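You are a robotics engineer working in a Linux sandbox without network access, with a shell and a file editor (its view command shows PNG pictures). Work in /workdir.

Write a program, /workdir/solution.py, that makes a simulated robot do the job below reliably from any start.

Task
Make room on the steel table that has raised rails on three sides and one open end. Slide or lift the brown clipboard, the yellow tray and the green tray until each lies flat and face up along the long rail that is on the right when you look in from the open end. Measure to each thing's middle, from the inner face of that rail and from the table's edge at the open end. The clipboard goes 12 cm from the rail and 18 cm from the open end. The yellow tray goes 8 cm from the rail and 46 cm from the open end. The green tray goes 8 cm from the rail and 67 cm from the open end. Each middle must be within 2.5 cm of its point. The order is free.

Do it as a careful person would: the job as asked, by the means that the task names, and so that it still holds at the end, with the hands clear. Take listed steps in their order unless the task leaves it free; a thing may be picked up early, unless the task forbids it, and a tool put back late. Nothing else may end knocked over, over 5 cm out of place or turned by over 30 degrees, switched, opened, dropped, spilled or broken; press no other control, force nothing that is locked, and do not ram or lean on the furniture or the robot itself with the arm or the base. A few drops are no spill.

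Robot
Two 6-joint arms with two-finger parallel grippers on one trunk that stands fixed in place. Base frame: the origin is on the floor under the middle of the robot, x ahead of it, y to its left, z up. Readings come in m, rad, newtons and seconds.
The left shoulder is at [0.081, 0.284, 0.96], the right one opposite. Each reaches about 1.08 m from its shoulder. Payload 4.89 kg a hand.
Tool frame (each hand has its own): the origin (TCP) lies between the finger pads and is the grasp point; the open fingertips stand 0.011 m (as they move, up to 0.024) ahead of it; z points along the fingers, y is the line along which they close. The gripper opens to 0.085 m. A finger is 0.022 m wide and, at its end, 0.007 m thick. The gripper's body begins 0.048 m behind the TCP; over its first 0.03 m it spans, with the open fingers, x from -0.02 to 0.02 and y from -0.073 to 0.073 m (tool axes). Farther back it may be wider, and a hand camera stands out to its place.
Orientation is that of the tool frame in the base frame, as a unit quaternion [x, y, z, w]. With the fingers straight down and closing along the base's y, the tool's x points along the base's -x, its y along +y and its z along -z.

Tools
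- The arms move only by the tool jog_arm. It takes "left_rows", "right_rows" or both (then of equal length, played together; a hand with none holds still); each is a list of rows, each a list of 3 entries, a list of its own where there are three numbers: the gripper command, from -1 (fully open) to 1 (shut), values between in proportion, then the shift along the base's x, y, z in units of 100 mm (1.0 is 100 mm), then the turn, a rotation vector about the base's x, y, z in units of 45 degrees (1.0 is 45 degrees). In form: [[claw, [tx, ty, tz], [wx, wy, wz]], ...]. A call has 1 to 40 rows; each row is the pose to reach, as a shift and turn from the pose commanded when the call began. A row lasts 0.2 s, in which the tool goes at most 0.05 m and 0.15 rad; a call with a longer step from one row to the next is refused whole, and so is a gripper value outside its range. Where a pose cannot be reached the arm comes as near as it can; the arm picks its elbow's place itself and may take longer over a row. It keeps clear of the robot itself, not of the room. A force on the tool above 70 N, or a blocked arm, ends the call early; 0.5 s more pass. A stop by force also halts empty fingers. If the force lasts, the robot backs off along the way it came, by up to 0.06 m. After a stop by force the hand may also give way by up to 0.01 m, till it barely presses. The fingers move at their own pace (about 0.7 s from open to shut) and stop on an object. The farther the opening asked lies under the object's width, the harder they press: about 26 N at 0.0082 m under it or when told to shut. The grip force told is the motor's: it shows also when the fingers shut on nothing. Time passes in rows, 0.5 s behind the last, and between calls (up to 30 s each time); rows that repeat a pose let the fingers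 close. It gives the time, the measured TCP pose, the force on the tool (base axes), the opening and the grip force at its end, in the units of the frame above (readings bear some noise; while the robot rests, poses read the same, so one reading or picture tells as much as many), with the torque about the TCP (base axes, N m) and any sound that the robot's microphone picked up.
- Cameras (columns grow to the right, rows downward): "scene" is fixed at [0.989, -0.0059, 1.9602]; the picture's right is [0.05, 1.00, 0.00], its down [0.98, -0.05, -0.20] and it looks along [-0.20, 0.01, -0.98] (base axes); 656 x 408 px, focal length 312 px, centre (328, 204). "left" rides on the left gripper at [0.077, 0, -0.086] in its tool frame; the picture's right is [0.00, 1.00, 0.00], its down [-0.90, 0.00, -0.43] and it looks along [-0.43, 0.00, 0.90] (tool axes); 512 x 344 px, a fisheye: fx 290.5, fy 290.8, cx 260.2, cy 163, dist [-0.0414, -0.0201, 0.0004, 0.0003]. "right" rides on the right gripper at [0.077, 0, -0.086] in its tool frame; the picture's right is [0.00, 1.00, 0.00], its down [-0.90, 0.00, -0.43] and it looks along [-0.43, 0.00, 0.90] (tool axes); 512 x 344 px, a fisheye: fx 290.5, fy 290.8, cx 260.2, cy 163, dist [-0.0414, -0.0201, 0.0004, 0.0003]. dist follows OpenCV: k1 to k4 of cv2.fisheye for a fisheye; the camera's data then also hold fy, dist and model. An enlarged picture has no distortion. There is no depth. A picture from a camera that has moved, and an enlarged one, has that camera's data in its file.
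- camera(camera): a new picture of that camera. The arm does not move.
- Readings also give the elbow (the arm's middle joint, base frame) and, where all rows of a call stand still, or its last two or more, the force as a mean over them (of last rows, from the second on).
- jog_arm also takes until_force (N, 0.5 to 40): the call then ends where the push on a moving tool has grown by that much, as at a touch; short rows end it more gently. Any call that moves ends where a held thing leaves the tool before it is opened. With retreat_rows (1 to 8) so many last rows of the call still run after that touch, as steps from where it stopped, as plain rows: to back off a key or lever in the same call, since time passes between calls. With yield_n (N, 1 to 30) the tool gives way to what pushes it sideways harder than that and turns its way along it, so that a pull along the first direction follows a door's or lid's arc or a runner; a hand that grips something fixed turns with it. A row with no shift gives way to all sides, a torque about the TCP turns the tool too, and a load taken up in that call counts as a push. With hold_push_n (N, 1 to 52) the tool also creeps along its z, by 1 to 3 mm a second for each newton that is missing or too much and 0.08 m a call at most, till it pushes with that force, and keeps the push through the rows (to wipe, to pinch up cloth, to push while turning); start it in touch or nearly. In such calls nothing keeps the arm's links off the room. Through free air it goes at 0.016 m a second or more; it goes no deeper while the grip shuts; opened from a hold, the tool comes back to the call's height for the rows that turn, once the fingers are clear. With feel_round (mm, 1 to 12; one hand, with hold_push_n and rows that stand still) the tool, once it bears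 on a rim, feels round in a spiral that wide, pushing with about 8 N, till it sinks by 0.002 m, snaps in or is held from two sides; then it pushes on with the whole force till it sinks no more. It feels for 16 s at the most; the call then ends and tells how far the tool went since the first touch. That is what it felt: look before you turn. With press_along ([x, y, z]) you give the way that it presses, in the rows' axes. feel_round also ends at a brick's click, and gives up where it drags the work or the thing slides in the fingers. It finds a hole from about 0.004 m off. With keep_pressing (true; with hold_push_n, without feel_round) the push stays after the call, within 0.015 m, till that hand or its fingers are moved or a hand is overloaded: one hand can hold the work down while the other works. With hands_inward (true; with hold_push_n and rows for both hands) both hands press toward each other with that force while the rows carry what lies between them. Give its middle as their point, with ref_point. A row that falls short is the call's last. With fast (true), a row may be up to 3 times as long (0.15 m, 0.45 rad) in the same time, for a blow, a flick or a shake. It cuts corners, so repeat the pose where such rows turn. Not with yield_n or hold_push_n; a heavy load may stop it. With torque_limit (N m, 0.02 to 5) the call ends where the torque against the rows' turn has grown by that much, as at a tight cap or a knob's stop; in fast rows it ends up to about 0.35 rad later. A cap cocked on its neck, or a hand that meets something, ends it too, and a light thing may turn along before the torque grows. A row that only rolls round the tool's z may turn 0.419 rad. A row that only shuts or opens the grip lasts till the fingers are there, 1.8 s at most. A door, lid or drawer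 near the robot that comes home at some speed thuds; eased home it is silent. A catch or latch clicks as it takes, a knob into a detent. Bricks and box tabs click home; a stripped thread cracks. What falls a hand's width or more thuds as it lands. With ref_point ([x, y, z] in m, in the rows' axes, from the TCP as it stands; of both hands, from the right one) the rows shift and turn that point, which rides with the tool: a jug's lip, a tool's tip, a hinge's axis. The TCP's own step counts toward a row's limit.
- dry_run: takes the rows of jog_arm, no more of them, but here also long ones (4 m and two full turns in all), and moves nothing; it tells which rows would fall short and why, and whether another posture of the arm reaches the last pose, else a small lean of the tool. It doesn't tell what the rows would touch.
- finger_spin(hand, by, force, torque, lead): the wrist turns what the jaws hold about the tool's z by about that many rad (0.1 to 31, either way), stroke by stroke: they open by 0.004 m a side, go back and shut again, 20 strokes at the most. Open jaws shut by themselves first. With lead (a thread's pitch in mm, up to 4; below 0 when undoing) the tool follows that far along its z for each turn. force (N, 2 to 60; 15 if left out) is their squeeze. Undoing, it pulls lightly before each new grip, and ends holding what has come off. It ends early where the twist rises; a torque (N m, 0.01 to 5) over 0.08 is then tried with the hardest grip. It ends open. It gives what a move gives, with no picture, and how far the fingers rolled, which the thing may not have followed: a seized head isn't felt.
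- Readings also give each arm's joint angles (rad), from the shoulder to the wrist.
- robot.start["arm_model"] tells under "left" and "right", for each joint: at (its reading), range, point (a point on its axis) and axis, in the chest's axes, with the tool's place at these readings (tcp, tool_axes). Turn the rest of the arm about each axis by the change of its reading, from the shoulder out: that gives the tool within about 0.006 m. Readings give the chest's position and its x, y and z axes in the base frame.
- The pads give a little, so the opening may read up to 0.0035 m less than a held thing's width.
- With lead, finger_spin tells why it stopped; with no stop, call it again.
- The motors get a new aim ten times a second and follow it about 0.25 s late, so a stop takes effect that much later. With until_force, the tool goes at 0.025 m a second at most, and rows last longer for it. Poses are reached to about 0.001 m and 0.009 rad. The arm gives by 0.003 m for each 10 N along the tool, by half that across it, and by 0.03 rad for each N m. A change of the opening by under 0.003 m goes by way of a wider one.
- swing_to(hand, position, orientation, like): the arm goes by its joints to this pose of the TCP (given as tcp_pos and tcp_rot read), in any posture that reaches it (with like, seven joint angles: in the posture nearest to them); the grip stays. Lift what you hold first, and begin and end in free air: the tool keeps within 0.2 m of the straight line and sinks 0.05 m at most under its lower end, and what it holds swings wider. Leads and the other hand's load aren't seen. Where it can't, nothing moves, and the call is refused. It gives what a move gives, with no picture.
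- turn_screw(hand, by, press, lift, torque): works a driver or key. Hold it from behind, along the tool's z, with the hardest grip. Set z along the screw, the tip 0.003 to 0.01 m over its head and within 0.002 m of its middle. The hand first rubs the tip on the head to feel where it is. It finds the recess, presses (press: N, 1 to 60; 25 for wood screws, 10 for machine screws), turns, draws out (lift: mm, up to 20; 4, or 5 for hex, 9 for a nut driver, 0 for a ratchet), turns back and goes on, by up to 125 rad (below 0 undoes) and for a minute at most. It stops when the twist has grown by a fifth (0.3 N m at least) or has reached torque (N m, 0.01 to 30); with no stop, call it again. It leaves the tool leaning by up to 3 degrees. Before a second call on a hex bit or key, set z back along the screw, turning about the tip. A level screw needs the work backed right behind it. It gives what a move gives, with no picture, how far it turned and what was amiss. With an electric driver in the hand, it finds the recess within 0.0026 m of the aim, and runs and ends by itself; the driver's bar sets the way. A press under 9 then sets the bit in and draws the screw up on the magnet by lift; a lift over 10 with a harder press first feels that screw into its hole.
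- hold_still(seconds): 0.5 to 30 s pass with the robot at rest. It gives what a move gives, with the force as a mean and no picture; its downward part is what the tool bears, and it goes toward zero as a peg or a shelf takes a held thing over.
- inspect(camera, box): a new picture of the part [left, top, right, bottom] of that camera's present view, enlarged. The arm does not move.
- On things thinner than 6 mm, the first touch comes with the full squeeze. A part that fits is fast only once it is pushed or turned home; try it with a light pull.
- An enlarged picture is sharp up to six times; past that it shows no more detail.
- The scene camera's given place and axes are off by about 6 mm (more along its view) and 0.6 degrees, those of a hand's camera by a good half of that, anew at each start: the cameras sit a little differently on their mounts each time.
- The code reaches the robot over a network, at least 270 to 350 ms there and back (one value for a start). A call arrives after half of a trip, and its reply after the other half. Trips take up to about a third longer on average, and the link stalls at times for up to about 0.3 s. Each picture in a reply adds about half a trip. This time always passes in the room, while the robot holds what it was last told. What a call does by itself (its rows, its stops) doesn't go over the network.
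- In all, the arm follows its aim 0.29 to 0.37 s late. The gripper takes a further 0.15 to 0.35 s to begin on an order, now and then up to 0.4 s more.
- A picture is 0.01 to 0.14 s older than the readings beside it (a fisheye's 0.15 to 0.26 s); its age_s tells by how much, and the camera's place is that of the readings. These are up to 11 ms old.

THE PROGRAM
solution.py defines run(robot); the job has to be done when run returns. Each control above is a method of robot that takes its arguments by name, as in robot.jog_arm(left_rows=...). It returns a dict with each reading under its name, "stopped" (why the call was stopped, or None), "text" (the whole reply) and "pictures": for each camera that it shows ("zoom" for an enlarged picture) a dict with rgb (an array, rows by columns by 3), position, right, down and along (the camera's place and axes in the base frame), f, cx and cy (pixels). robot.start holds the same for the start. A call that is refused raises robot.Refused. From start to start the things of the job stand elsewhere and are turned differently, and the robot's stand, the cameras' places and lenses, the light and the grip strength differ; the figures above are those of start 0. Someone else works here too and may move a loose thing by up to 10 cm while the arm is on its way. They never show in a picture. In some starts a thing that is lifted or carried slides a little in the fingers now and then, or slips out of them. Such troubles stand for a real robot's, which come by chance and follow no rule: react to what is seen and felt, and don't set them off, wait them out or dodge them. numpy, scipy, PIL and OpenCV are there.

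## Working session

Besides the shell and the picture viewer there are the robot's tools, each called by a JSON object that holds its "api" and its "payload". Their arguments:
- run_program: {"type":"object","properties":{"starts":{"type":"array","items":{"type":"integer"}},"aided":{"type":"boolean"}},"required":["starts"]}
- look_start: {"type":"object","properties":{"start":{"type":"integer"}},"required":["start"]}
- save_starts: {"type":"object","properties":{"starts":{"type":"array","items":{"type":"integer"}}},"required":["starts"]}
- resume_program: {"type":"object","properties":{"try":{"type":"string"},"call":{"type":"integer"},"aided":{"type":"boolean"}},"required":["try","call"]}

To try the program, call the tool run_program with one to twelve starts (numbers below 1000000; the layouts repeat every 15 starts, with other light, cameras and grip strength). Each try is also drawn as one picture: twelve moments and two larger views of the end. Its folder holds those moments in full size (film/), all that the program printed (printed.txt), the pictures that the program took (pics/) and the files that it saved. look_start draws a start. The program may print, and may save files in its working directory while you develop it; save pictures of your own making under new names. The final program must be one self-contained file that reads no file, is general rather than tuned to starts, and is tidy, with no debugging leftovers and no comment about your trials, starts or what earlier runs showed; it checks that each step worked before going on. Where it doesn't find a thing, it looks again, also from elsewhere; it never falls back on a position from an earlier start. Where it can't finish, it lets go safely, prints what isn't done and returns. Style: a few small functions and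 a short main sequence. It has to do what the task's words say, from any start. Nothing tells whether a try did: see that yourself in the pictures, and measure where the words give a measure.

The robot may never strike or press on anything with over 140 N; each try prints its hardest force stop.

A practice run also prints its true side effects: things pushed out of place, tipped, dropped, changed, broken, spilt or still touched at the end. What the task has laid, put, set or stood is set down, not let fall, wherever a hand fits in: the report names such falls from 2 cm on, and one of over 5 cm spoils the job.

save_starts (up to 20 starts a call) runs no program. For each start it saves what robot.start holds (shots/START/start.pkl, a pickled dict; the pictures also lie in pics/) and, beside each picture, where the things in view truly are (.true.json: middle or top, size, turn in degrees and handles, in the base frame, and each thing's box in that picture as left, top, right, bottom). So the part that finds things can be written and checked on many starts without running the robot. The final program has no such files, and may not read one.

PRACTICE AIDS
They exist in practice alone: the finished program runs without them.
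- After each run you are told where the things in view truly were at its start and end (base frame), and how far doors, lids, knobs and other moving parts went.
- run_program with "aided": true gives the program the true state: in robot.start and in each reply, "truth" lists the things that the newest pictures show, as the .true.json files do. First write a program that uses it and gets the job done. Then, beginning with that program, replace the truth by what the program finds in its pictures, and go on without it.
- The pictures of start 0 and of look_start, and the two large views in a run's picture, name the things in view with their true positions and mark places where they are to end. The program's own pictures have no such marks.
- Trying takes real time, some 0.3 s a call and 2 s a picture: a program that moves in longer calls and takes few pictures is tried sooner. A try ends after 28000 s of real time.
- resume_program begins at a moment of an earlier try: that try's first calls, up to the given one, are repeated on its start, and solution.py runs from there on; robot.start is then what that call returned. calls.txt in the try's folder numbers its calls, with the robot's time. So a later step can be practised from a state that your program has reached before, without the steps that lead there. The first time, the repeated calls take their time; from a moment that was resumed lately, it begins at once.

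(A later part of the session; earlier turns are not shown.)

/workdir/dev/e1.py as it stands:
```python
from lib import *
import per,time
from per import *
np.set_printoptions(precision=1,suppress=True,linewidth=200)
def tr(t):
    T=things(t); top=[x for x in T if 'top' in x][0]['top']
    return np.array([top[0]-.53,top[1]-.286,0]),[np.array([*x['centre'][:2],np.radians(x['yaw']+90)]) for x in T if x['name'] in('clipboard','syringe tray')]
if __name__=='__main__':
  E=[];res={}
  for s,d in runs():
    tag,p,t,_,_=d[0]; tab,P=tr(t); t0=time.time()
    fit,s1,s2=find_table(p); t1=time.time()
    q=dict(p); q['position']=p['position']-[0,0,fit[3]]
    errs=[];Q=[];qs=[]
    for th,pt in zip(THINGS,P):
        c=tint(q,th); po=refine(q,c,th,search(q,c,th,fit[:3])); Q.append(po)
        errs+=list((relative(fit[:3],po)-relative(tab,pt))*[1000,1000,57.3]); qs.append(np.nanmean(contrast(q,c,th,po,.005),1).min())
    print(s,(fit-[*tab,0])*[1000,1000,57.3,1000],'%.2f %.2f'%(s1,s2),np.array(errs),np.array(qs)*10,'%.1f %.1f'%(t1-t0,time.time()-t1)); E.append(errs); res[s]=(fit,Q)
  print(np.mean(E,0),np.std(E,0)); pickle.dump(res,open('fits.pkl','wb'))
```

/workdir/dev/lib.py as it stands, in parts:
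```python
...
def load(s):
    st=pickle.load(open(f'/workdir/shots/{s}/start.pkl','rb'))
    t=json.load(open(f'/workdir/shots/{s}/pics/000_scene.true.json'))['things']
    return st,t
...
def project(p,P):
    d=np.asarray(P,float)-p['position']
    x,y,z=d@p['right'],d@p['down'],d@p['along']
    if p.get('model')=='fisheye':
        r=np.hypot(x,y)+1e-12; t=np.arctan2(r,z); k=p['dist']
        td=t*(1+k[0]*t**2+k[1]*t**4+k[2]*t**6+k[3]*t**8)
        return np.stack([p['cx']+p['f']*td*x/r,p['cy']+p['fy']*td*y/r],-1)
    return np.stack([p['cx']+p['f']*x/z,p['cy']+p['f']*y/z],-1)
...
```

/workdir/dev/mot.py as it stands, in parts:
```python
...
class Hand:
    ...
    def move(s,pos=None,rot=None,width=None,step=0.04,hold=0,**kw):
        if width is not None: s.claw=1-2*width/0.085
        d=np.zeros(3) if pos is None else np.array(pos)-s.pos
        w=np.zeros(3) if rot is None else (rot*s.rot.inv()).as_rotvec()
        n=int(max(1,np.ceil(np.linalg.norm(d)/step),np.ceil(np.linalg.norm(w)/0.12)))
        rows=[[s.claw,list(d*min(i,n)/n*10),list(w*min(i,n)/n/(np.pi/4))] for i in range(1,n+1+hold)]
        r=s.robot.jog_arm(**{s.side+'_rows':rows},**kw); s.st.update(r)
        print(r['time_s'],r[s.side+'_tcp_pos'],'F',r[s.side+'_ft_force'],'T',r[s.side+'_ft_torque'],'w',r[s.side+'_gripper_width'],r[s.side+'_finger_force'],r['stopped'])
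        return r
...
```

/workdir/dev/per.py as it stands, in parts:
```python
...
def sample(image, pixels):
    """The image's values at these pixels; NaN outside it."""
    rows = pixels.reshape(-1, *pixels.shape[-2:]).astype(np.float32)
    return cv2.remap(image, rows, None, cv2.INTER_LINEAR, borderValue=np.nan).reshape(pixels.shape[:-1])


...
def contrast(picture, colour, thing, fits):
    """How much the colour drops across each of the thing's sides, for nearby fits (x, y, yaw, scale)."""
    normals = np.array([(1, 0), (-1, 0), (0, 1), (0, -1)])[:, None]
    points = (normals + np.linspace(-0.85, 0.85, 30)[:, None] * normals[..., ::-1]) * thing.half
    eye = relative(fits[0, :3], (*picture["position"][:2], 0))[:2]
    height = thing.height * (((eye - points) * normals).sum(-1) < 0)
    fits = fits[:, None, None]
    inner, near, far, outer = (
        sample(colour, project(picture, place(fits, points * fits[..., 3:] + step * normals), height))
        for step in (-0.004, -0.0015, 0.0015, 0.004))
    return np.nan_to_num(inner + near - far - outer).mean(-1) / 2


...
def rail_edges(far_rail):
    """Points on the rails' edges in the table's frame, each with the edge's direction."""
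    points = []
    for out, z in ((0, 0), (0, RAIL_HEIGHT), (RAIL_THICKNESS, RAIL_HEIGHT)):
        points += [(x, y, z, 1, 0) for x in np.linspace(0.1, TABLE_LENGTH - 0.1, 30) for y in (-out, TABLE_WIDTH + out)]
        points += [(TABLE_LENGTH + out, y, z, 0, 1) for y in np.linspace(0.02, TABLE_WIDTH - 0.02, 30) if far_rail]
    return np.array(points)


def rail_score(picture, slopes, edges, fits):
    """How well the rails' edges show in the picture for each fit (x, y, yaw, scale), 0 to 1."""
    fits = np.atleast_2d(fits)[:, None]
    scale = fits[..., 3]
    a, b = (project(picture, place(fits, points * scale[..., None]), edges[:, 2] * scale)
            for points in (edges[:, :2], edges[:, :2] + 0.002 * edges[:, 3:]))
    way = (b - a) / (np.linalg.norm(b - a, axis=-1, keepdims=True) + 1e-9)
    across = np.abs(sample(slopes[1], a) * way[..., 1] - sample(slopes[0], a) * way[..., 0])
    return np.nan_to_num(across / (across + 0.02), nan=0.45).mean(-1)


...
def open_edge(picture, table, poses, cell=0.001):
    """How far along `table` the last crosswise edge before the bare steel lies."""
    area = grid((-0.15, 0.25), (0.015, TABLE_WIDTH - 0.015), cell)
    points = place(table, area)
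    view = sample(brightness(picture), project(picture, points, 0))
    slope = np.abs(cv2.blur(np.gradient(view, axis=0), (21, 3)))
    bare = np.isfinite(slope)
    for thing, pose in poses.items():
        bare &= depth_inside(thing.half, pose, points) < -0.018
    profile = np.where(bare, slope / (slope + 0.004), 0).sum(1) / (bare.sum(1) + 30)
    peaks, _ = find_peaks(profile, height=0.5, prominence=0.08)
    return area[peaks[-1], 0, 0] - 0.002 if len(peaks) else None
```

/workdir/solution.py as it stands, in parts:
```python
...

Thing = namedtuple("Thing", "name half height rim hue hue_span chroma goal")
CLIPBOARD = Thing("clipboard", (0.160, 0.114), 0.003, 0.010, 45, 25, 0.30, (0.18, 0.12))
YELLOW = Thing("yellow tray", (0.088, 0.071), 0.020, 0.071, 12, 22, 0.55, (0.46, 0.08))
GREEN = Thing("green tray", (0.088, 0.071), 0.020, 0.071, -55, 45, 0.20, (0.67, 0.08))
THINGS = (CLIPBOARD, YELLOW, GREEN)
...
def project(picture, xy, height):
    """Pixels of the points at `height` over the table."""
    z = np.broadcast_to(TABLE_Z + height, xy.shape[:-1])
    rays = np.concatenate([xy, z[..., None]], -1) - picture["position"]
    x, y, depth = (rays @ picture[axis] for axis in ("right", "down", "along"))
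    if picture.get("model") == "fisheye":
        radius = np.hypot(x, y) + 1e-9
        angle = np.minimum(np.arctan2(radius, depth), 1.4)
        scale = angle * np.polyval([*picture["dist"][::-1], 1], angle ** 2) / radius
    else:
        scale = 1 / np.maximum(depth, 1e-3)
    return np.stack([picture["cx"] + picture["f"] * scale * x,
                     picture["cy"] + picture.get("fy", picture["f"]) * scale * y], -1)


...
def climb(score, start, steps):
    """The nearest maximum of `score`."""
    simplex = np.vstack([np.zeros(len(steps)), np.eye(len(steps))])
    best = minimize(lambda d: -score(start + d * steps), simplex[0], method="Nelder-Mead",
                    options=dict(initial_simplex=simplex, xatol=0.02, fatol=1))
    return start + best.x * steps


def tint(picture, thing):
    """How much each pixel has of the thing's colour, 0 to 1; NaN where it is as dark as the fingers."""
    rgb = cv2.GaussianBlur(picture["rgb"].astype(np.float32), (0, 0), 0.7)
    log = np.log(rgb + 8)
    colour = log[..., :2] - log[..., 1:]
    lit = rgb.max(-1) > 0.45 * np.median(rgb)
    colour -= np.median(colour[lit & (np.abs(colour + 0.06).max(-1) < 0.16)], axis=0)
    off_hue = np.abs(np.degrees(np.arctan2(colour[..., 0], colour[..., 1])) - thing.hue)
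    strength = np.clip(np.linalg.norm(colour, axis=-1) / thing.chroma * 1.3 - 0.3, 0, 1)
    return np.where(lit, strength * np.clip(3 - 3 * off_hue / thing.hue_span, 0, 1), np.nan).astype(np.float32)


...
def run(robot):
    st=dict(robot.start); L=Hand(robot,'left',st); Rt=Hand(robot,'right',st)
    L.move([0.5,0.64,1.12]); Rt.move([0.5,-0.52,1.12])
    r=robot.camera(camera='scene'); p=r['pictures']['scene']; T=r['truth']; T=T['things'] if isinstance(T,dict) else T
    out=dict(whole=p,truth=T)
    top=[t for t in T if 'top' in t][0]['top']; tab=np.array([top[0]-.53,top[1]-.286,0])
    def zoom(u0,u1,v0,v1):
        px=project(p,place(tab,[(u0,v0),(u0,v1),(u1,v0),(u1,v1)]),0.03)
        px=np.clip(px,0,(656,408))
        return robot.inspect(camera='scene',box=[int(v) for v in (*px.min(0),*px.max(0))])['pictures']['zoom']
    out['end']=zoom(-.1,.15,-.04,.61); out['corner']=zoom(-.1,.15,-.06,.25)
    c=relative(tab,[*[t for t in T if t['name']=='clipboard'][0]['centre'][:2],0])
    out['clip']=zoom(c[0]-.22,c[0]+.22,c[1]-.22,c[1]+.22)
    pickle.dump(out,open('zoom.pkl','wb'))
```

```bash
cd /workdir/dev; cat > sol.py <<'E'
"""Slides the clipboard and the two trays to their places along the table's right rail.

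A pose is (x, y, yaw). The table's frame has its origin where the right rail's inner face meets the
open end, and its x along that rail. A box is the half sizes and the pose of a rectangle.
"""
from collections import namedtuple
from functools import partial
from itertools import product

import cv2
import numpy as np
from scipy.optimize import minimize
from scipy.signal import find_peaks
from scipy.spatial.transform import Rotation

TABLE_Z, TABLE_LENGTH, TABLE_WIDTH = 0.78, 1.086, 0.572
RAIL_HEIGHT, RAIL_THICKNESS = 0.10, 0.014
RAILS = [((0.6, 0.1), (0.6, -0.1, 0)), ((0.6, 0.1), (0.6, TABLE_WIDTH + 0.1, 0)),
         ((0.1, 0.6), (TABLE_LENGTH + 0.1, 0.3, 0))]

Thing = namedtuple("Thing", "name half height rim hue hue_span chroma goal")
CLIPBOARD = Thing("clipboard", (0.160, 0.114), 0.003, 0.010, 45, 25, 0.30, (0.18, 0.12, 0))
YELLOW = Thing("yellow tray", (0.088, 0.071), 0.020, 0.071, 12, 22, 0.55, (0.46, 0.08, 0))
GREEN = Thing("green tray", (0.088, 0.071), 0.020, 0.071, -55, 45, 0.20, (0.67, 0.08, 0))
CYLINDER = Thing("measuring cylinder", (0.05, 0.05), 0.010, 0.05, -145, 30, 0.60, None)
THINGS = (CLIPBOARD, YELLOW, GREEN)
TOLERANCE, YAW_TOLERANCE, OFF_RAIL = 0.012, np.radians(6), (0, 0.003, 0)

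SHOULDERS = {"left": (0.06, 0.42, 0.96), "right": (0.06, -0.42, 0.96)}
PARKING = {"left": (0.5, 0.64, 1.12), "right": (0.5, -0.52, 1.12)}
LOOKOUTS = {"left": (0.32, 0.12, 1.3), "right": (0.32, -0.02, 1.3)}
HAND_HALF, FINGERS_HALF = (0.14, 0.085), (0.018, 0.024)
FULL_OPENING, PRESS_OPENING, PINCH_OPENING = 0.085, 0.07, 0.03
GRIP_Z, CLEAR_Z, HOVER = TABLE_Z + 0.028, TABLE_Z + 0.15, 0.16
LEANS = np.radians([0, 15, 30])
ANY_YAW = np.radians(np.arange(-90, 90, 3))
CORNERS = np.array([(1, 1), (1, -1), (-1, -1), (-1, 1)])
MAX_MOVES = 14

View = namedtuple("View", "camera picture table scale poses clutter")
Move = namedtuple("Move", "thing side grip lean route")


class Trouble(Exception):
    """A step did not work out."""


def require(condition, complaint):
    if not condition:
        raise Trouble(complaint)


# ---------------------------------------------------------------- geometry

def place(pose, points):
    """Points given in the frame `pose`, in the frame that the pose is given in."""
    pose, points = np.asarray(pose, float), np.asarray(points, float)
    cos, sin, x, y = np.cos(pose[..., 2]), np.sin(pose[..., 2]), points[..., 0], points[..., 1]
    return np.stack([pose[..., 0] + cos * x - sin * y, pose[..., 1] + sin * x + cos * y], -1)


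def compose(frame, pose):
    return np.concatenate([place(frame, pose), np.add(frame, pose)[..., 2:]], -1)


def inverse(pose):
    return compose(np.multiply(pose, (0, 0, -1)), np.multiply(pose, (-1, -1, 0)))


def distance(a, b):
    return np.linalg.norm(np.subtract(a, b)[..., :2], axis=-1)


def grid(x_range, y_range, cell):
    return np.stack(np.meshgrid(np.arange(*x_range, cell), np.arange(*y_range, cell), indexing="ij"), -1)


def depth_inside(half, pose, points):
    """How far the points lie inside the box; negative outside."""
    return np.min(half - np.abs(place(inverse(pose), points)), -1)


def clearance(half, poses, boxes):
    """The gap between a rectangle at each of the poses and the nearest box; negative where they overlap."""
    def gap(half, pose, other_half, other_pose):
        corners = place(compose(inverse(pose), other_pose)[..., None, :], CORNERS * other_half)
        return np.max(np.maximum(corners.min(-2), -corners.max(-2)) - half, -1)
    return np.min([np.maximum(gap(half, poses, *box), gap(*box, half, poses)) for box in boxes], 0)


def climb(score, start, steps):
    """The nearest maximum of `score`."""
    simplex = np.vstack([np.zeros(len(steps)), np.eye(len(steps))])
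    best = minimize(lambda d: -score([start + d * steps])[0], simplex[0], method="Nelder-Mead",
                    options=dict(initial_simplex=simplex, xatol=0.02, fatol=1))
    return start + best.x * steps


# ---------------------------------------------------------------- pictures

def project(picture, xy, height):
    """Pixels of the points at `height` over the table."""
    z = np.broadcast_to(TABLE_Z + height, xy.shape[:-1])
    rays = np.concatenate([xy, z[..., None]], -1) - picture["position"]
    x, y, depth = (rays @ picture[axis] for axis in ("right", "down", "along"))
    if picture.get("model") == "fisheye":
        radius = np.hypot(x, y) + 1e-9
        angle = np.minimum(np.arctan2(radius, depth), 1.4)
        scale = angle * np.polyval([*picture["dist"][::-1], 1], angle ** 2) / radius
    else:
        scale = 1 / np.maximum(depth, 1e-3)
    return np.stack([picture["cx"] + picture["f"] * scale * x,
                     picture["cy"] + picture.get("fy", picture["f"]) * scale * y], -1)


def sample(image, pixels):
    """The image's values at these pixels; NaN outside it."""
    rows = pixels.reshape(-1, *pixels.shape[-2:]).astype(np.float32)
    return cv2.remap(image, rows, None, cv2.INTER_LINEAR, borderValue=np.nan).reshape(pixels.shape[:-1])


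def shoot(robot, camera):
    return robot.camera(camera=camera)["pictures"][camera]


def enlarge(robot, camera, whole, half, pose):
    """A close picture of a box on the table; `whole` is a picture of the camera's present view."""
    pixels = np.clip(project(whole, place(pose, CORNERS * half), 0.03), 0, whole["rgb"].shape[1::-1])
    return robot.inspect(camera=camera, box=[int(v) for v in (*pixels.min(0), *pixels.max(0))])["pictures"]["zoom"]


def brightness(picture):
    return cv2.GaussianBlur(np.log(picture["rgb"].mean(-1, dtype=np.float32) + 8), (0, 0), 0.8)


def tint(picture, thing):
    """How much each pixel has of the thing's colour, 0 to 1; NaN where it is as dark as the fingers."""
    rgb = cv2.GaussianBlur(picture["rgb"].astype(np.float32), (0, 0), 0.7)
    log = np.log(rgb + 8)
    colour = log[..., :2] - log[..., 1:]
    lit = rgb.max(-1) > 0.4 * np.median(rgb)
    colour -= np.median(colour[lit & (np.abs(colour + 0.06).max(-1) < 0.16)], axis=0)
    off_hue = np.abs(np.degrees(np.arctan2(colour[..., 0], colour[..., 1])) - thing.hue)
    strength = np.clip(np.linalg.norm(colour, axis=-1) / thing.chroma * 1.3 - 0.3, 0, 1)
    strength[rgb.min(-1) > 225] = 0
    return np.where(lit, strength * np.clip(3 - 3 * off_hue / thing.hue_span, 0, 1), np.nan).astype(np.float32)


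# ---------------------------------------------------------------- finding the things

def search(picture, thing, table, yaws, cell=0.004):
    """The pose on the table where the thing's coloured area fits best, and the share of it that shows."""
    size = cell * round((np.hypot(*thing.half) + 0.02) / cell)
    area = grid((-size - 0.1, TABLE_LENGTH + size), (-size, TABLE_WIDTH + size), cell)
    view = np.nan_to_num(sample(tint(picture, thing), project(picture, place(table, area), thing.height / 2)))
    view[np.abs(area[..., 1] - TABLE_WIDTH / 2) > TABLE_WIDTH / 2 + 0.02] = 0
    patch = grid((-size, size + cell / 2), (-size, size + cell / 2), cell)
    matches = []
    for yaw in yaws:
        depth = depth_inside(thing.half, (0, 0, yaw), patch)
        coloured = (depth > 0) & (depth < thing.rim)
        template = np.where(coloured, 1, -0.5 * (depth > -0.015) * (depth < thing.rim + 0.01)) / coloured.sum()
        _, share, _, (column, row) = cv2.minMaxLoc(cv2.matchTemplate(view, template.astype(np.float32), cv2.TM_CCORR))
        matches.append((compose(table, (*(area[row, column] + size), yaw)), share))
    return max(matches, key=lambda match: match[1])


def contrast(picture, colour, thing, fits):
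    """How much the colour drops across each of the thing's sides, for nearby fits (x, y, yaw, scale)."""
    normals = np.array([(1, 0), (-1, 0), (0, 1), (0, -1)])[:, None]
    points = (normals + np.linspace(-0.85, 0.85, 30)[:, None] * normals[..., ::-1]) * thing.half
    eye = place(inverse(fits[0][:3]), picture["position"])
    height = thing.height * (((eye - points) * normals).sum(-1) < 0)
    fits = np.array(fits)[:, None, None]
    inner, near, far, outer = (
        sample(colour, project(picture, place(fits, points * fits[..., 3:] + step * normals), height))
        for step in (-0.004, -0.0015, 0.0015, 0.004))
    return np.nan_to_num(inner + near - far - outer).mean(-1) / 2


def outline(picture, thing, pose):
    """The thing's exact pose near this one; None unless a long and a short side of it show there."""
    sides = partial(contrast, picture, tint(picture, thing), thing)

    def score(fits):
        return sides(fits).sum(1) - 40 * (np.array(fits)[:, 3] - 1) ** 2
    shifts = np.arange(-0.021, 0.022, 0.003)
    trials = np.append(pose, 0) + list(product(shifts, shifts, np.radians([-2, 0, 2]), (0.97, 1, 1.03)))
    fit = climb(score, trials[np.argmax(score(trials))], (0.002, 0.002, 0.01, 0.01))
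    log("outline", thing.name, picture.get("model"), fit, sides([fit])[0])  # DEBUG
    return fit[:3] if sides([fit]).reshape(2, 2).max(1).min() > 0.3 else None


def locate(robot, camera, whole, thing, table, near, yaws):
    """The thing's pose by a close picture of the area around `near`, or None."""
    close = enlarge(robot, camera, whole, np.hypot(*thing.half) + 0.06, near * (1, 1, 0))
    return outline(close, thing, search(close, thing, table, yaws)[0])


# ---------------------------------------------------------------- finding the table

def rail_edges(far_rail):
    """Points on the rails' edges in the table's frame, each with the edge's direction."""
    points = []
    for out, z in ((0, 0), (0, RAIL_HEIGHT), (RAIL_THICKNESS, RAIL_HEIGHT)):
        points += [(x, y, z, 1, 0) for x in np.linspace(0.1, TABLE_LENGTH - 0.1, 30) for y in (-out, TABLE_WIDTH + out)]
        points += [(TABLE_LENGTH + out, y, z, 0, 1) for y in np.linspace(0.02, TABLE_WIDTH - 0.02, 30) if far_rail]
    return np.array(points)


def rail_score(picture, slopes, edges, fits):
    """How well the rails' edges show in the picture for each fit (x, y, yaw, scale), 0 to 1."""
    fits = np.array(fits)[:, None]
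    scale = fits[..., 3]
    a, b = (project(picture, place(fits, points * scale[..., None]), edges[:, 2] * scale)
            for points in (edges[:, :2], edges[:, :2] + 0.002 * edges[:, 3:]))
    way = (b - a) / (np.linalg.norm(b - a, axis=-1, keepdims=True) + 1e-9)
    across = np.abs(sample(slopes[1], a) * way[..., 1] - sample(slopes[0], a) * way[..., 0])
    return np.nan_to_num(across / (across + 0.02), nan=0.45).mean(-1)


def fit_rails(picture, centre, spans, steps, far_rail):
    """The table's pose and apparent scale that suit the rails best, within `spans` of `centre` but for its x."""
    score = partial(rail_score, picture, np.gradient(brightness(picture)), rail_edges(far_rail))
    trials = np.add(centre, list(product([0], *(np.arange(-a, a + b / 2, b) for a, b in zip(spans, steps)))))
    best = trials[np.argsort(-np.concatenate([score(part) for part in np.array_split(trials, 20)]))[:5]]
    fits = [climb(score, fit, (0, 0.003, 0.005, 0.005)) for fit in best]
    log("rails", fits[np.argmax(score(fits))], score(fits).max())  # DEBUG
    require(score(fits).max() > 0.55, "the rails do not show")
    fit = fits[np.argmax(score(fits))]
    return fit[:3], fit[3]


def open_edge(picture, table, poses, cell=0.001):
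    """How far along `table` the last crosswise edge before the bare steel lies."""
    area = grid((-0.15, 0.25), (0.015, TABLE_WIDTH - 0.015), cell)
    points = place(table, area)
    view = sample(brightness(picture), project(picture, points, 0))
    slope = np.abs(cv2.blur(np.gradient(view, axis=0), (21, 3)))
    bare = np.isfinite(slope)
    for thing, pose in poses.items():
        bare &= depth_inside(thing.half, pose, points) < -0.018
    profile = np.where(bare, slope / (slope + 0.004), 0).sum(1) / (bare.sum(1) + 30)
    peaks, _ = find_peaks(profile, height=0.5, prominence=0.08)
    log("edge", area[peaks, 0, 0], profile[peaks])  # DEBUG
    require(len(peaks), "the table's open end does not show")
    return area[peaks[-1], 0, 0] - 0.002


def look(robot, camera):
    """The table as this camera sees it, and what lies on it, in the table's frame."""
    whole = shoot(robot, camera)
    table, scale = fit_rails(whole, (0.25, -0.25, 0, 1), (0.35, 0.16, 0.03), (0.004, 0.008, 0.015), far_rail=False)
    poses = {}
    for thing in THINGS:
        poses[thing] = locate(robot, camera, whole, thing, table, search(whole, thing, table, ANY_YAW)[0], ANY_YAW)
        require(poses[thing] is not None, f"the {thing.name} does not show")
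    end = enlarge(robot, camera, whole, (0.2, 0.33), compose(table, (0.05, TABLE_WIDTH / 2, 0)))
    table = compose(table, (open_edge(end, table, poses), 0, 0))
    table, scale = fit_rails(whole, (*table, 1), (0.024, 0.024, 0.036), (0.003, 0.006, 0.006), far_rail=True)
    poses = {thing: compose(inverse(table), pose) / (scale, scale, 1) for thing, pose in poses.items()}
    foot, share = search(whole, CYLINDER, table, [0])
    log("view", camera, table, scale, *poses.values(), compose(inverse(table), foot), share)  # DEBUG
    clutter = [(CYLINDER.half, compose(inverse(table), foot))] if share > 0.12 else []
    return View(camera, whole, table, scale, poses, clutter)


# ---------------------------------------------------------------- planning

def in_place(thing, pose):
    return distance(pose, thing.goal) < TOLERANCE and abs(pose[2]) < YAW_TOLERANCE


def neighbours(view, thing):
    return [(other.half, pose) for other, pose in view.poses.items() if other is not thing]


def plan_route(view, thing, aside):
    """Poses along a free way with one bend to the thing's goal, or aside from all goals; None if there is none."""
    start, goal = view.poses[thing], np.add(thing.goal, OFF_RAIL)
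    spots = [(start + goal)[:2] / 2, *grid((0.18, 0.9), (0.1, TABLE_WIDTH - 0.08), 0.025).reshape(-1, 2)]
    bends = np.array([(*spot, yaw) for spot in spots for yaw in (goal[2], start[2])])
    if aside:
        goal = bends = bends[clearance(thing.half, bends, [(other.half, other.goal) for other in THINGS]) > 0.03]
    routes = np.concatenate([np.linspace(start, bends, 19, axis=1), np.linspace(bends, goal, 19, axis=1)], 1)
    room = clearance(thing.half, routes, RAILS + view.clutter + neighbours(view, thing))
    cost = distance(start, bends) + distance(bends, goal) + 20 * np.maximum(0.025 - room, 0).max(1, initial=0) \
        + 10 * np.maximum(0.025 - room, 0).mean(1)
    cost[room.min(1) < min(room[0, 0], 0.002) - 0.002] = np.inf
    return routes[np.argmin(cost)] if np.isfinite(cost.min()) else None


def grips(thing):
    """Hand poses in the thing's frame: on the clipboard's middle, or astride a tray's wall near a corner."""
    for quarter, wall in product((0, 1, -1, 2), (1, -1)):
        x, y = thing.half[::-1] if quarter % 2 else thing.half
        spot = (0, 0) if thing is CLIPBOARD else (0.033 - x, wall * (y - 0.002))
        yield compose((0, 0, quarter * np.pi / 2), (*spot, 0))


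def tool_pose(pose, lean, back):
    """The TCP's position and rotation at a hand pose, leaning and drawn back along the fingers."""
    rotation = Rotation.from_euler("ZY", (pose[2], np.pi - lean))
    return (*pose[:2], GRIP_Z) - rotation.apply((0, 0, back)), rotation


def reachable(side, pose, lean):
    """Whether the elbow is neither stretched nor folded at this hand pose, down and hovering."""
    for back in (0, HOVER):
        position, rotation = tool_pose(pose, lean, back)
        fingers = rotation.apply((0, 0, 1))
        wrist = position - 0.242 * fingers - SHOULDERS[side]
        tilt = np.arctan2(fingers[:2] @ wrist[:2] / np.hypot(*wrist[:2]), -fingers[2])
        out = np.sqrt(max(wrist[:2] @ wrist[:2] - 0.134 ** 2, 0))
        if not 0.25 < np.hypot(out - 0.1 * np.cos(tilt), wrist[2] - 0.1 * np.sin(tilt)) < 0.785:
            return False
    return abs(pose[2]) < 1.8


def moves_along(view, thing, route):
    """Each way to hold the thing, with as much of the route as the hand can follow."""
    for grip, lean, side in product(grips(thing), LEANS, SHOULDERS):
        hand = compose(route, grip)
        free = (clearance(HAND_HALF, hand, RAILS + view.clutter) > 0) \
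            & (clearance(FINGERS_HALF, hand, neighbours(view, thing)) > 0) \
            & [reachable(side, pose, lean) for pose in compose(view.table, hand)]
        yield Move(thing, side, grip, lean, route[np.cumprod(free) > 0])


def plan(view, todo):
    """The move that takes a thing farthest toward its goal or, where all are blocked, out of the way."""
    for aside in (False, True):
        routes = {thing: plan_route(view, thing, aside) for thing in todo}
        moves = [move for thing, route in routes.items() if route is not None
                 for move in moves_along(view, thing, route)
                 if len(move.route) and np.abs(move.route[-1] - route[0]).max() > 0.008]
        if moves:
            return max(moves, key=lambda move: len(move.route))
    raise Trouble("no thing has a free way within reach")


# ---------------------------------------------------------------- moving

class Hand:
    """One arm with its newest readings."""

    def __init__(self, robot, side):
        self.robot, self.side, self.readings, self.opening = robot, side, robot.start, FULL_OPENING

    def read(self, name):
        return np.array(self.readings[f"{self.side}_{name}"])

    def jog(self, shifts, turns, **options):
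        """Plays these shifts and turns, lets the arm settle, and tells why it was stopped, if it was."""
        claw = 1 - 2 * self.opening / FULL_OPENING
        rows = [[claw, list(shift / 0.1), list(turn / (np.pi / 4))] for shift, turn in zip(shifts, turns)]
        self.readings = self.robot.jog_arm(**{f"{self.side}_rows": rows + 2 * rows[-1:]}, **options)
        log("jog", self.side, self.readings["time_s"], self.read("tcp_pos"), self.read("ft_force"), self.read("gripper_width"), self.read("finger_force"), self.readings["stopped"])  # DEBUG
        return self.readings["stopped"]

    def grip(self, opening):
        self.opening = opening
        self.jog(np.zeros((3, 3)), np.zeros((3, 3)))

    def advance(self, length, **options):
        """Goes slowly along the fingers."""
        way = Rotation.from_quat(self.read("tcp_rot")).apply((0, 0, length))
        shifts = np.linspace(0, way, int(abs(length) / 0.01) + 2)[1:]
        return self.jog(shifts, 0 * shifts, **options)

    def travel(self, position, rotation, opening):
        """Goes straight through free air."""
        if np.linalg.norm(position - self.read("tcp_pos")) > 0.002 or opening != self.opening:
            self.opening = opening
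            shift = position - self.read("tcp_pos")
            turn = (rotation * Rotation.from_quat(self.read("tcp_rot")).inv()).as_rotvec()
            count = int(max(np.linalg.norm(shift) / 0.035, np.linalg.norm(turn) / 0.12)) + 2
            self.jog(np.linspace(0, shift, count)[1:], np.linspace(0, turn, count)[1:])
        require(np.linalg.norm(position - self.read("tcp_pos")) < 0.01, f"the {self.side} hand did not get through")

    def park(self):
        """Lets go, draws out of the table and leaves the scene camera's view of it."""
        if self.opening < PINCH_OPENING:
            self.grip(PINCH_OPENING)
        for _ in range(4):
            if self.read("tcp_pos")[2] < CLEAR_Z:
                self.advance(self.read("tcp_pos")[2] - GRIP_Z - HOVER)
        require(self.read("tcp_pos")[2] >= CLEAR_Z, f"the {self.side} hand does not come free")
        self.travel(PARKING[self.side], tool_pose((0, 0, 0), 0, 0)[1], FULL_OPENING)


def survey(robot, hands):
    """Looks with the scene camera and, where that fails, with each hand's camera from above the table."""
    for camera in ("scene", "scene", "left", "right"):
        for hand in hands.values():
            hand.park()
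        try:
            if camera in hands:
                hands[camera].travel(LOOKOUTS[camera], tool_pose((0, 0, 0), 0, 0)[1], FULL_OPENING)
            return look(robot, camera)
        except (Trouble, robot.Refused) as trouble:
            print(f"Looking with the {camera} camera: {trouble}.")
    raise Trouble("no camera shows the table with all three things")


def approach(robot, hand, view, move):
    """Brings the hand over its grip; gives the thing's pose as the hand's camera sees it."""
    thing, start = move.thing, move.route[0]
    opening = PRESS_OPENING if thing is CLIPBOARD else PINCH_OPENING
    expected = compose(view.table, start * (view.scale, view.scale, 1))
    hand.travel(*tool_pose(compose(expected, move.grip), move.lean, HOVER), opening)
    picture = shoot(robot, hand.side)
    pose = outline(picture, thing, search(picture, thing, view.table, [start[2]])[0])
    require(pose is not None and distance(pose, expected) < 0.05, f"the {thing.name} is not where it was")
    hand.travel(*tool_pose(compose(pose, move.grip), move.lean, HOVER), opening)
    return pose


def take_hold(robot, hand, thing, pose):
    """Sets the fingers down on the thing and pinches it if it is a tray; gives its pose after that."""
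    touched = hand.advance(HOVER + 0.025, until_force=4)
    require(touched and hand.read("tcp_pos")[2] < GRIP_Z + 0.005, f"the fingers did not land on the {thing.name}'s floor")
    if thing is CLIPBOARD:
        return pose
    hand.advance(-0.002)
    hand.grip(0)
    held = outline(shoot(robot, hand.side), thing, pose)
    require(hand.read("gripper_width") > 0.001 and held is not None and distance(held, pose) < 0.015,
            f"the {thing.name}'s wall is not between the fingers")
    return held


def confirm(robot, view, move):
    """Makes sure that the thing has not been moved since the survey, as far as the scene camera can tell."""
    if view.camera == "scene":
        start = move.route[0]
        before = compose(view.table, start * (view.scale, view.scale, 1))
        now = locate(robot, "scene", view.picture, move.thing, view.table, before, [start[2]])
        log("confirm", None if now is None else now - before)  # DEBUG
        require(now is None or distance(now, before) < 0.02, f"the {move.thing.name} has been moved")


def slide(robot, hand, view, move):
    """Slides the thing along its route, without lifting it."""
    log("move", move.thing.name, move.side, move.grip, move.lean, len(move.route), move.route[0], move.route[min(18, len(move.route) - 1)], move.route[-1])  # DEBUG
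    pose = approach(robot, hand, view, move)
    table = compose(pose, inverse(move.route[0]))
    held = take_hold(robot, hand, move.thing, pose)
    confirm(robot, view, move)
    tcp = hand.read("tcp_pos") * (1, 1, 0)
    steps = compose(compose(table, move.route), compose(inverse(held), tcp)) - tcp
    options = dict(hold_push_n=8, press_along=[0, 0, -1]) if move.thing is CLIPBOARD else dict(until_force=10)
    stopped = hand.jog(steps * (1, 1, 0), steps * (0, 0, 1), **options)
    require(not stopped, f"the {move.thing.name}'s slide ended early: {stopped}")


def run(robot):
    hands = {side: Hand(robot, side) for side in SHOULDERS}
    todo = THINGS
    for moves_left in range(MAX_MOVES, -1, -1):
        try:
            view = survey(robot, hands)
            todo = [thing for thing in THINGS if not in_place(thing, view.poses[thing])]
            if not todo or not moves_left:
                break
            move = plan(view, todo)
            slide(robot, hands[move.side], view, move)
        except (Trouble, robot.Refused) as trouble:
            print(f"Starting over: {trouble}.")
    print("Not in place: " + ", ".join(thing.name for thing in todo) + "." if todo else "All three lie in place.")
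E
cat > mk.py <<'E'
import sys,re
src=open('/workdir/dev/sol.py').read()
if len(sys.argv)>1 and sys.argv[1]=='clean':
    src=''.join(l for l in src.splitlines(True) if '# DEBUG' not in l)
else:
    src+='''

def log(*a):
    with open('log.txt','a') as f, np.printoptions(precision=4,suppress=True,linewidth=250): print(*a,file=f)
'''
    for extra in sys.argv[1:]: src+=open(extra).read()
open('/workdir/solution.py','w').write(src)
E
cat > t2.py <<'E'
import sol,time,numpy as np
from sol import *
from lib import load
from e1 import tr
sol.log=lambda *a:None
np.set_printoptions(precision=3,suppress=True)
print(tool_pose((0,0,0),0,0)[1].as_quat(), tool_pose((0,0,.3),.3,.1)[1].apply([0,0,1]),tool_pose((0,0,.3),.3,.1)[0])
for s in range(15):
    st,t=load(s); tab,P=tr(t)
    poses={th:compose(inverse(tab),p) for th,p in zip(THINGS,P)}
    print('layout',s)
    for i in range(10):
        todo=[th for th in THINGS if not in_place(th,poses[th])]
        if not todo: break
        v=View('scene',None,tab,1,poses,[]); t0=time.time(); m=plan(v,todo)
        room=clearance(m.thing.half,m.route,neighbours(v,m.thing))
        print('  ',m.thing.name,m.side,m.grip,round(np.degrees(m.lean)),len(m.route),m.route[0],m.route[min(18,len(m.route)-1)],m.route[-1],'room %.3f %.3f'%(room[0],room.min()),'%.1fs'%(time.time()-t0))
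        poses[m.thing]=m.route[-1]
E
python3 t2.py
```

```text
[0. 1. 0. 0.] [ 0.282  0.087 -0.955] [-0.028 -0.009  0.904]
layout 0
   clipboard left [0. 0. 0.] 0 38 [0.21  0.377 0.   ] [0.18  0.275 0.   ] [0.18  0.123 0.   ] room 0.013 0.013 2.8s
   yellow tray left [-0.055  0.069  0.   ] 0 38 [0.471 0.209 0.   ] [0.466 0.146 0.   ] [0.46  0.083 0.   ] room 0.043 0.032 1.8s
   green tray left [-0.055  0.069  0.   ] 30 38 [0.766 0.338 0.   ] [0.755 0.3   0.   ] [0.67  0.083 0.   ] room 0.130 0.034 0.8s
layout 1
   clipboard left [0. 0. 0.] 0 38 [0.297 0.41  0.   ] [0.23  0.375 0.   ] [0.18  0.123 0.   ] room 0.071 0.022 2.4s
   yellow tray left [-0.055  0.069  0.   ] 0 38 [0.496 0.154 0.   ] [0.48  0.125 0.   ] [0.46  0.083 0.   ] room 0.053 0.032 1.6s
   green tray left [-0.055  0.069  0.   ] 15 38 [0.725 0.32  0.   ] [0.705 0.25  0.   ] [0.67  0.083 0.   ] room 0.095 0.034 0.9s
layout 2
   clipboard left [0. 0. 0.] 0 38 [0.132 0.349 0.   ] [0.156 0.236 0.   ] [0.18  0.123 0.   ] room 0.090 0.042 3.2s
   yellow tray left [-0.055  0.069  0.   ] 0 38 [0.47 0.27 0.  ] [0.465 0.177 0.   ] [0.46  0.083 0.   ] room 0.042 0.032 2.0s
   green tray left [-0.055 -0.069  0.   ] 30 31 [0.66  0.487 0.   ] [0.665 0.285 0.   ] [0.668 0.162 0.   ] room 0.232 0.030 0.9s
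   green tray left [-0.055  0.069  0.   ] 15 38 [0.668 0.162 0.   ] [0.669 0.122 0.   ] [0.67  0.083 0.   ] room 0.032 0.032 0.9s
layout 3
   clipboard left [0. 0. 0.] 0 38 [0.202 0.375 0.   ] [0.205 0.35  0.   ] [0.18  0.123 0.   ] room 0.082 0.079 2.4s
   yellow tray left [-0.055  0.069  0.   ] 0 38 [0.532 0.21  0.   ] [0.53 0.2  0.  ] [0.46  0.083 0.   ] room 0.084 0.032 1.5s
   green tray left [-0.055  0.069  0.   ] 30 38 [0.792 0.273 0.   ] [0.78 0.25 0.  ] [0.67  0.083 0.   ] room 0.156 0.034 0.9s
layout 4
   clipboard left [0. 0. 0.] 0 38 [0.141 0.279 0.   ] [0.161 0.201 0.   ] [0.18  0.123 0.   ] room 0.100 0.061 2.8s
   yellow tray left [-0.055  0.069  0.   ] 0 38 [0.489 0.243 0.   ] [0.48 0.2  0.  ] [0.46  0.083 0.   ] room 0.025 0.025 1.7s
   green tray left [-0.055  0.069  0.   ] 15 38 [0.577 0.41  0.   ] [0.655 0.275 0.   ] [0.67  0.083 0.   ] room 0.149 0.021 0.9s
layout 5
   clipboard left [0. 0. 0.] 0 38 [0.17  0.455 0.   ] [0.18 0.25 0.  ] [0.18  0.123 0.   ] room 0.048 0.026 2.7s
   yellow tray left [-0.055  0.069  0.   ] 0 38 [0.454 0.222 0.   ] [0.455 0.2   0.   ] [0.46  0.083 0.   ] room 0.026 0.026 1.6s
   green tray left [-0.055  0.069  0.   ] 15 38 [0.601 0.414 0.   ] [0.655 0.3   0.   ] [0.67  0.083 0.   ] room 0.173 0.023 0.8s
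layout 6
   clipboard left [0. 0. 0.] 0 38 [0.18  0.456 0.   ] [0.18 0.25 0.  ] [0.18  0.123 0.   ] room 0.064 0.064 2.5s
   yellow tray left [-0.055  0.069  0.   ] 0 38 [0.492 0.229 0.   ] [0.48 0.2  0.  ] [0.46  0.083 0.   ] room 0.064 0.032 1.4s
   green tray left [-0.055  0.069  0.   ] 30 38 [0.755 0.403 0.   ] [0.755 0.4   0.   ] [0.67  0.083 0.   ] room 0.178 0.034 0.7s
layout 7
   clipboard left [0. 0. 0.] 0 38 [0.218 0.298 0.   ] [0.18 0.2  0.  ] [0.18  0.123 0.   ] room 0.014 0.014 3.0s
   yellow tray left [-0.055  0.069  0.   ] 0 38 [0.48  0.168 0.   ] [0.48 0.15 0.  ] [0.46  0.083 0.   ] room 0.052 0.032 2.4s
   green tray left [-0.055  0.069  0.   ] 15 38 [0.757 0.291 0.   ] [0.755 0.275 0.   ] [0.67  0.083 0.   ] room 0.121 0.034 1.0s
layout 8
   clipboard left [0. 0. 0.] 0 38 [0.141 0.34  0.   ] [0.161 0.231 0.   ] [0.18  0.123 0.   ] room 0.081 0.042 2.8s
   yellow tray left [-0.055  0.069  0.   ] 0 38 [0.47  0.159 0.   ] [0.465 0.121 0.   ] [0.46  0.083 0.   ] room 0.042 0.032 1.6s
   green tray left [-0.055  0.069  0.   ] 15 38 [0.698 0.412 0.   ] [0.68 0.3  0.  ] [0.67  0.083 0.   ] room 0.187 0.034 0.7s
layout 9
   clipboard left [0. 0. 0.] 0 38 [0.194 0.343 0.   ] [0.18  0.275 0.   ] [0.18  0.123 0.   ] room 0.023 0.023 2.5s
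   yellow tray left [-0.055  0.069  0.   ] 0 38 [0.465 0.212 0.   ] [0.455 0.175 0.   ] [0.46  0.083 0.   ] room 0.037 0.027 1.2s
   green tray left [-0.055  0.069  0.   ] 15 38 [0.8   0.256 0.   ] [0.78  0.225 0.   ] [0.67  0.083 0.   ] room 0.164 0.034 0.5s
layout 10
   clipboard left [0. 0. 0.] 0 38 [0.163 0.379 0.   ] [0.18  0.275 0.   ] [0.18  0.123 0.   ] room 0.070 0.053 1.8s
   yellow tray left [-0.055  0.069  0.   ] 0 38 [0.481 0.186 0.   ] [0.48  0.175 0.   ] [0.46  0.083 0.   ] room 0.051 0.032 1.2s
   green tray left [-0.055  0.069  0.   ] 15 38 [0.683 0.379 0.   ] [0.68  0.325 0.   ] [0.67  0.083 0.   ] room 0.154 0.034 0.6s
layout 11
   clipboard left [0. 0. 0.] 0 38 [0.339 0.425 0.   ] [0.23 0.4  0.  ] [0.18  0.123 0.   ] room 0.046 0.019 1.6s
   yellow tray left [-0.055  0.069  0.   ] 0 38 [0.494 0.194 0.   ] [0.48 0.15 0.  ] [0.46  0.083 0.   ] room 0.061 0.032 1.2s
   green tray left [-0.055  0.069  0.   ] 15 38 [0.731 0.258 0.   ] [0.73 0.25 0.  ] [0.67  0.083 0.   ] room 0.095 0.034 0.5s
layout 12
   clipboard left [0. 0. 0.] 0 38 [0.135 0.237 0.   ] [0.158 0.18  0.   ] [0.18  0.123 0.   ] room 0.101 0.056 1.7s
   yellow tray left [-0.055  0.069  0.   ] 0 38 [0.484 0.163 0.   ] [0.48 0.15 0.  ] [0.46  0.083 0.   ] room 0.026 0.026 1.1s
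   green tray left [-0.055  0.069  0.   ] 15 38 [0.624 0.331 0.   ] [0.655 0.275 0.   ] [0.67  0.083 0.   ] room 0.106 0.021 0.6s
layout 13
   clipboard left [0. 0. 0.] 0 38 [0.267 0.123 0.   ] [0.23 0.15 0.  ] [0.18  0.123 0.   ] room 0.018 0.018 1.5s
   yellow tray left [-0.055  0.069  0.   ] 0 38 [0.533 0.175 0.   ] [0.48  0.125 0.   ] [0.46  0.083 0.   ] room 0.013 0.013 1.3s
   green tray left [-0.055  0.069  0.   ] 30 38 [0.722 0.294 0.   ] [0.705 0.225 0.   ] [0.67  0.083 0.   ] room 0.086 0.034 0.7s
layout 14
   clipboard left [0. 0. 0.] 0 38 [0.165 0.243 0.   ] [0.18 0.2  0.  ] [0.18  0.123 0.   ] room 0.091 0.076 1.8s
   yellow tray left [-0.055  0.069  0.   ] 0 38 [0.504 0.194 0.   ] [0.505 0.175 0.   ] [0.46  0.083 0.   ] room 0.076 0.032 0.9s
   green tray left [-0.055 -0.069  0.   ] 15 32 [0.613 0.451 0.   ] [0.655 0.3   0.   ] [0.665 0.155 0.   ] room 0.185 0.023 0.6s
   green tray left [-0.055  0.069  0.   ] 15 38 [0.665 0.155 0.   ] [0.667 0.119 0.   ] [0.67  0.083 0.   ] room 0.029 0.029 0.6s
```

```bash
cd /workdir; python3 dev/mk.py; tail -5 solution.py
```

```text
    print("Not in place: " + ", ".join(thing.name for thing in todo) + "." if todo else "All three lie in place.")


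def log(*a):
    with open('log.txt','a') as f, np.printoptions(precision=4,suppress=True,linewidth=250): print(*a,file=f)
```

{"api": "run_program", "payload": {"starts": [0,2]}}

```text
start 0: the program ran to its end; ended at 181 s after 55 calls; force stops 0; side effects: none; picture: runs/010_start0/film.png
truly, at the start (base frame, m): clipboard middle [0.51, 0.246, 0.789], turned -90.0 degrees; collecting table top [0.83, 0.155, 0.78], turned -90.0 degrees; syringe tray middle [0.771, 0.078, 0.79], turned -90.0 degrees; syringe tray middle [1.066, 0.207, 0.79], turned -90.0 degrees
truly, at the end (base frame, m): clipboard middle [0.482, -0.007, 0.789], turned -90.0 degrees; collecting table top [0.83, 0.155, 0.78], turned -90.0 degrees; syringe tray middle [0.756, -0.048, 0.79], turned -91.0 degrees; syringe tray middle [0.968, -0.052, 0.79], turned -90.0 degrees
All three lie in place.

start 2: the program ran to its end; ended at 268 s after 84 calls; force stops 0; side effects: none; picture: runs/010_start2/film.png
truly, at the start (base frame, m): clipboard middle [0.382, 0.168, 0.789], turned -90.0 degrees; collecting table top [0.78, 0.105, 0.78], turned -90.0 degrees; syringe tray middle [0.72, 0.089, 0.79], turned -90.0 degrees; syringe tray middle [0.91, 0.306, 0.79], turned -90.0 degrees
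truly, at the end (base frame, m): clipboard middle [0.432, -0.056, 0.789], turned -89.0 degrees; collecting table top [0.78, 0.105, 0.78], turned -90.0 degrees; syringe tray middle [0.709, -0.099, 0.79], turned -90.0 degrees; syringe tray middle [0.916, -0.099, 0.79], turned -90.0 degrees
Starting over: the clipboard has been moved.
All three lie in place.
```

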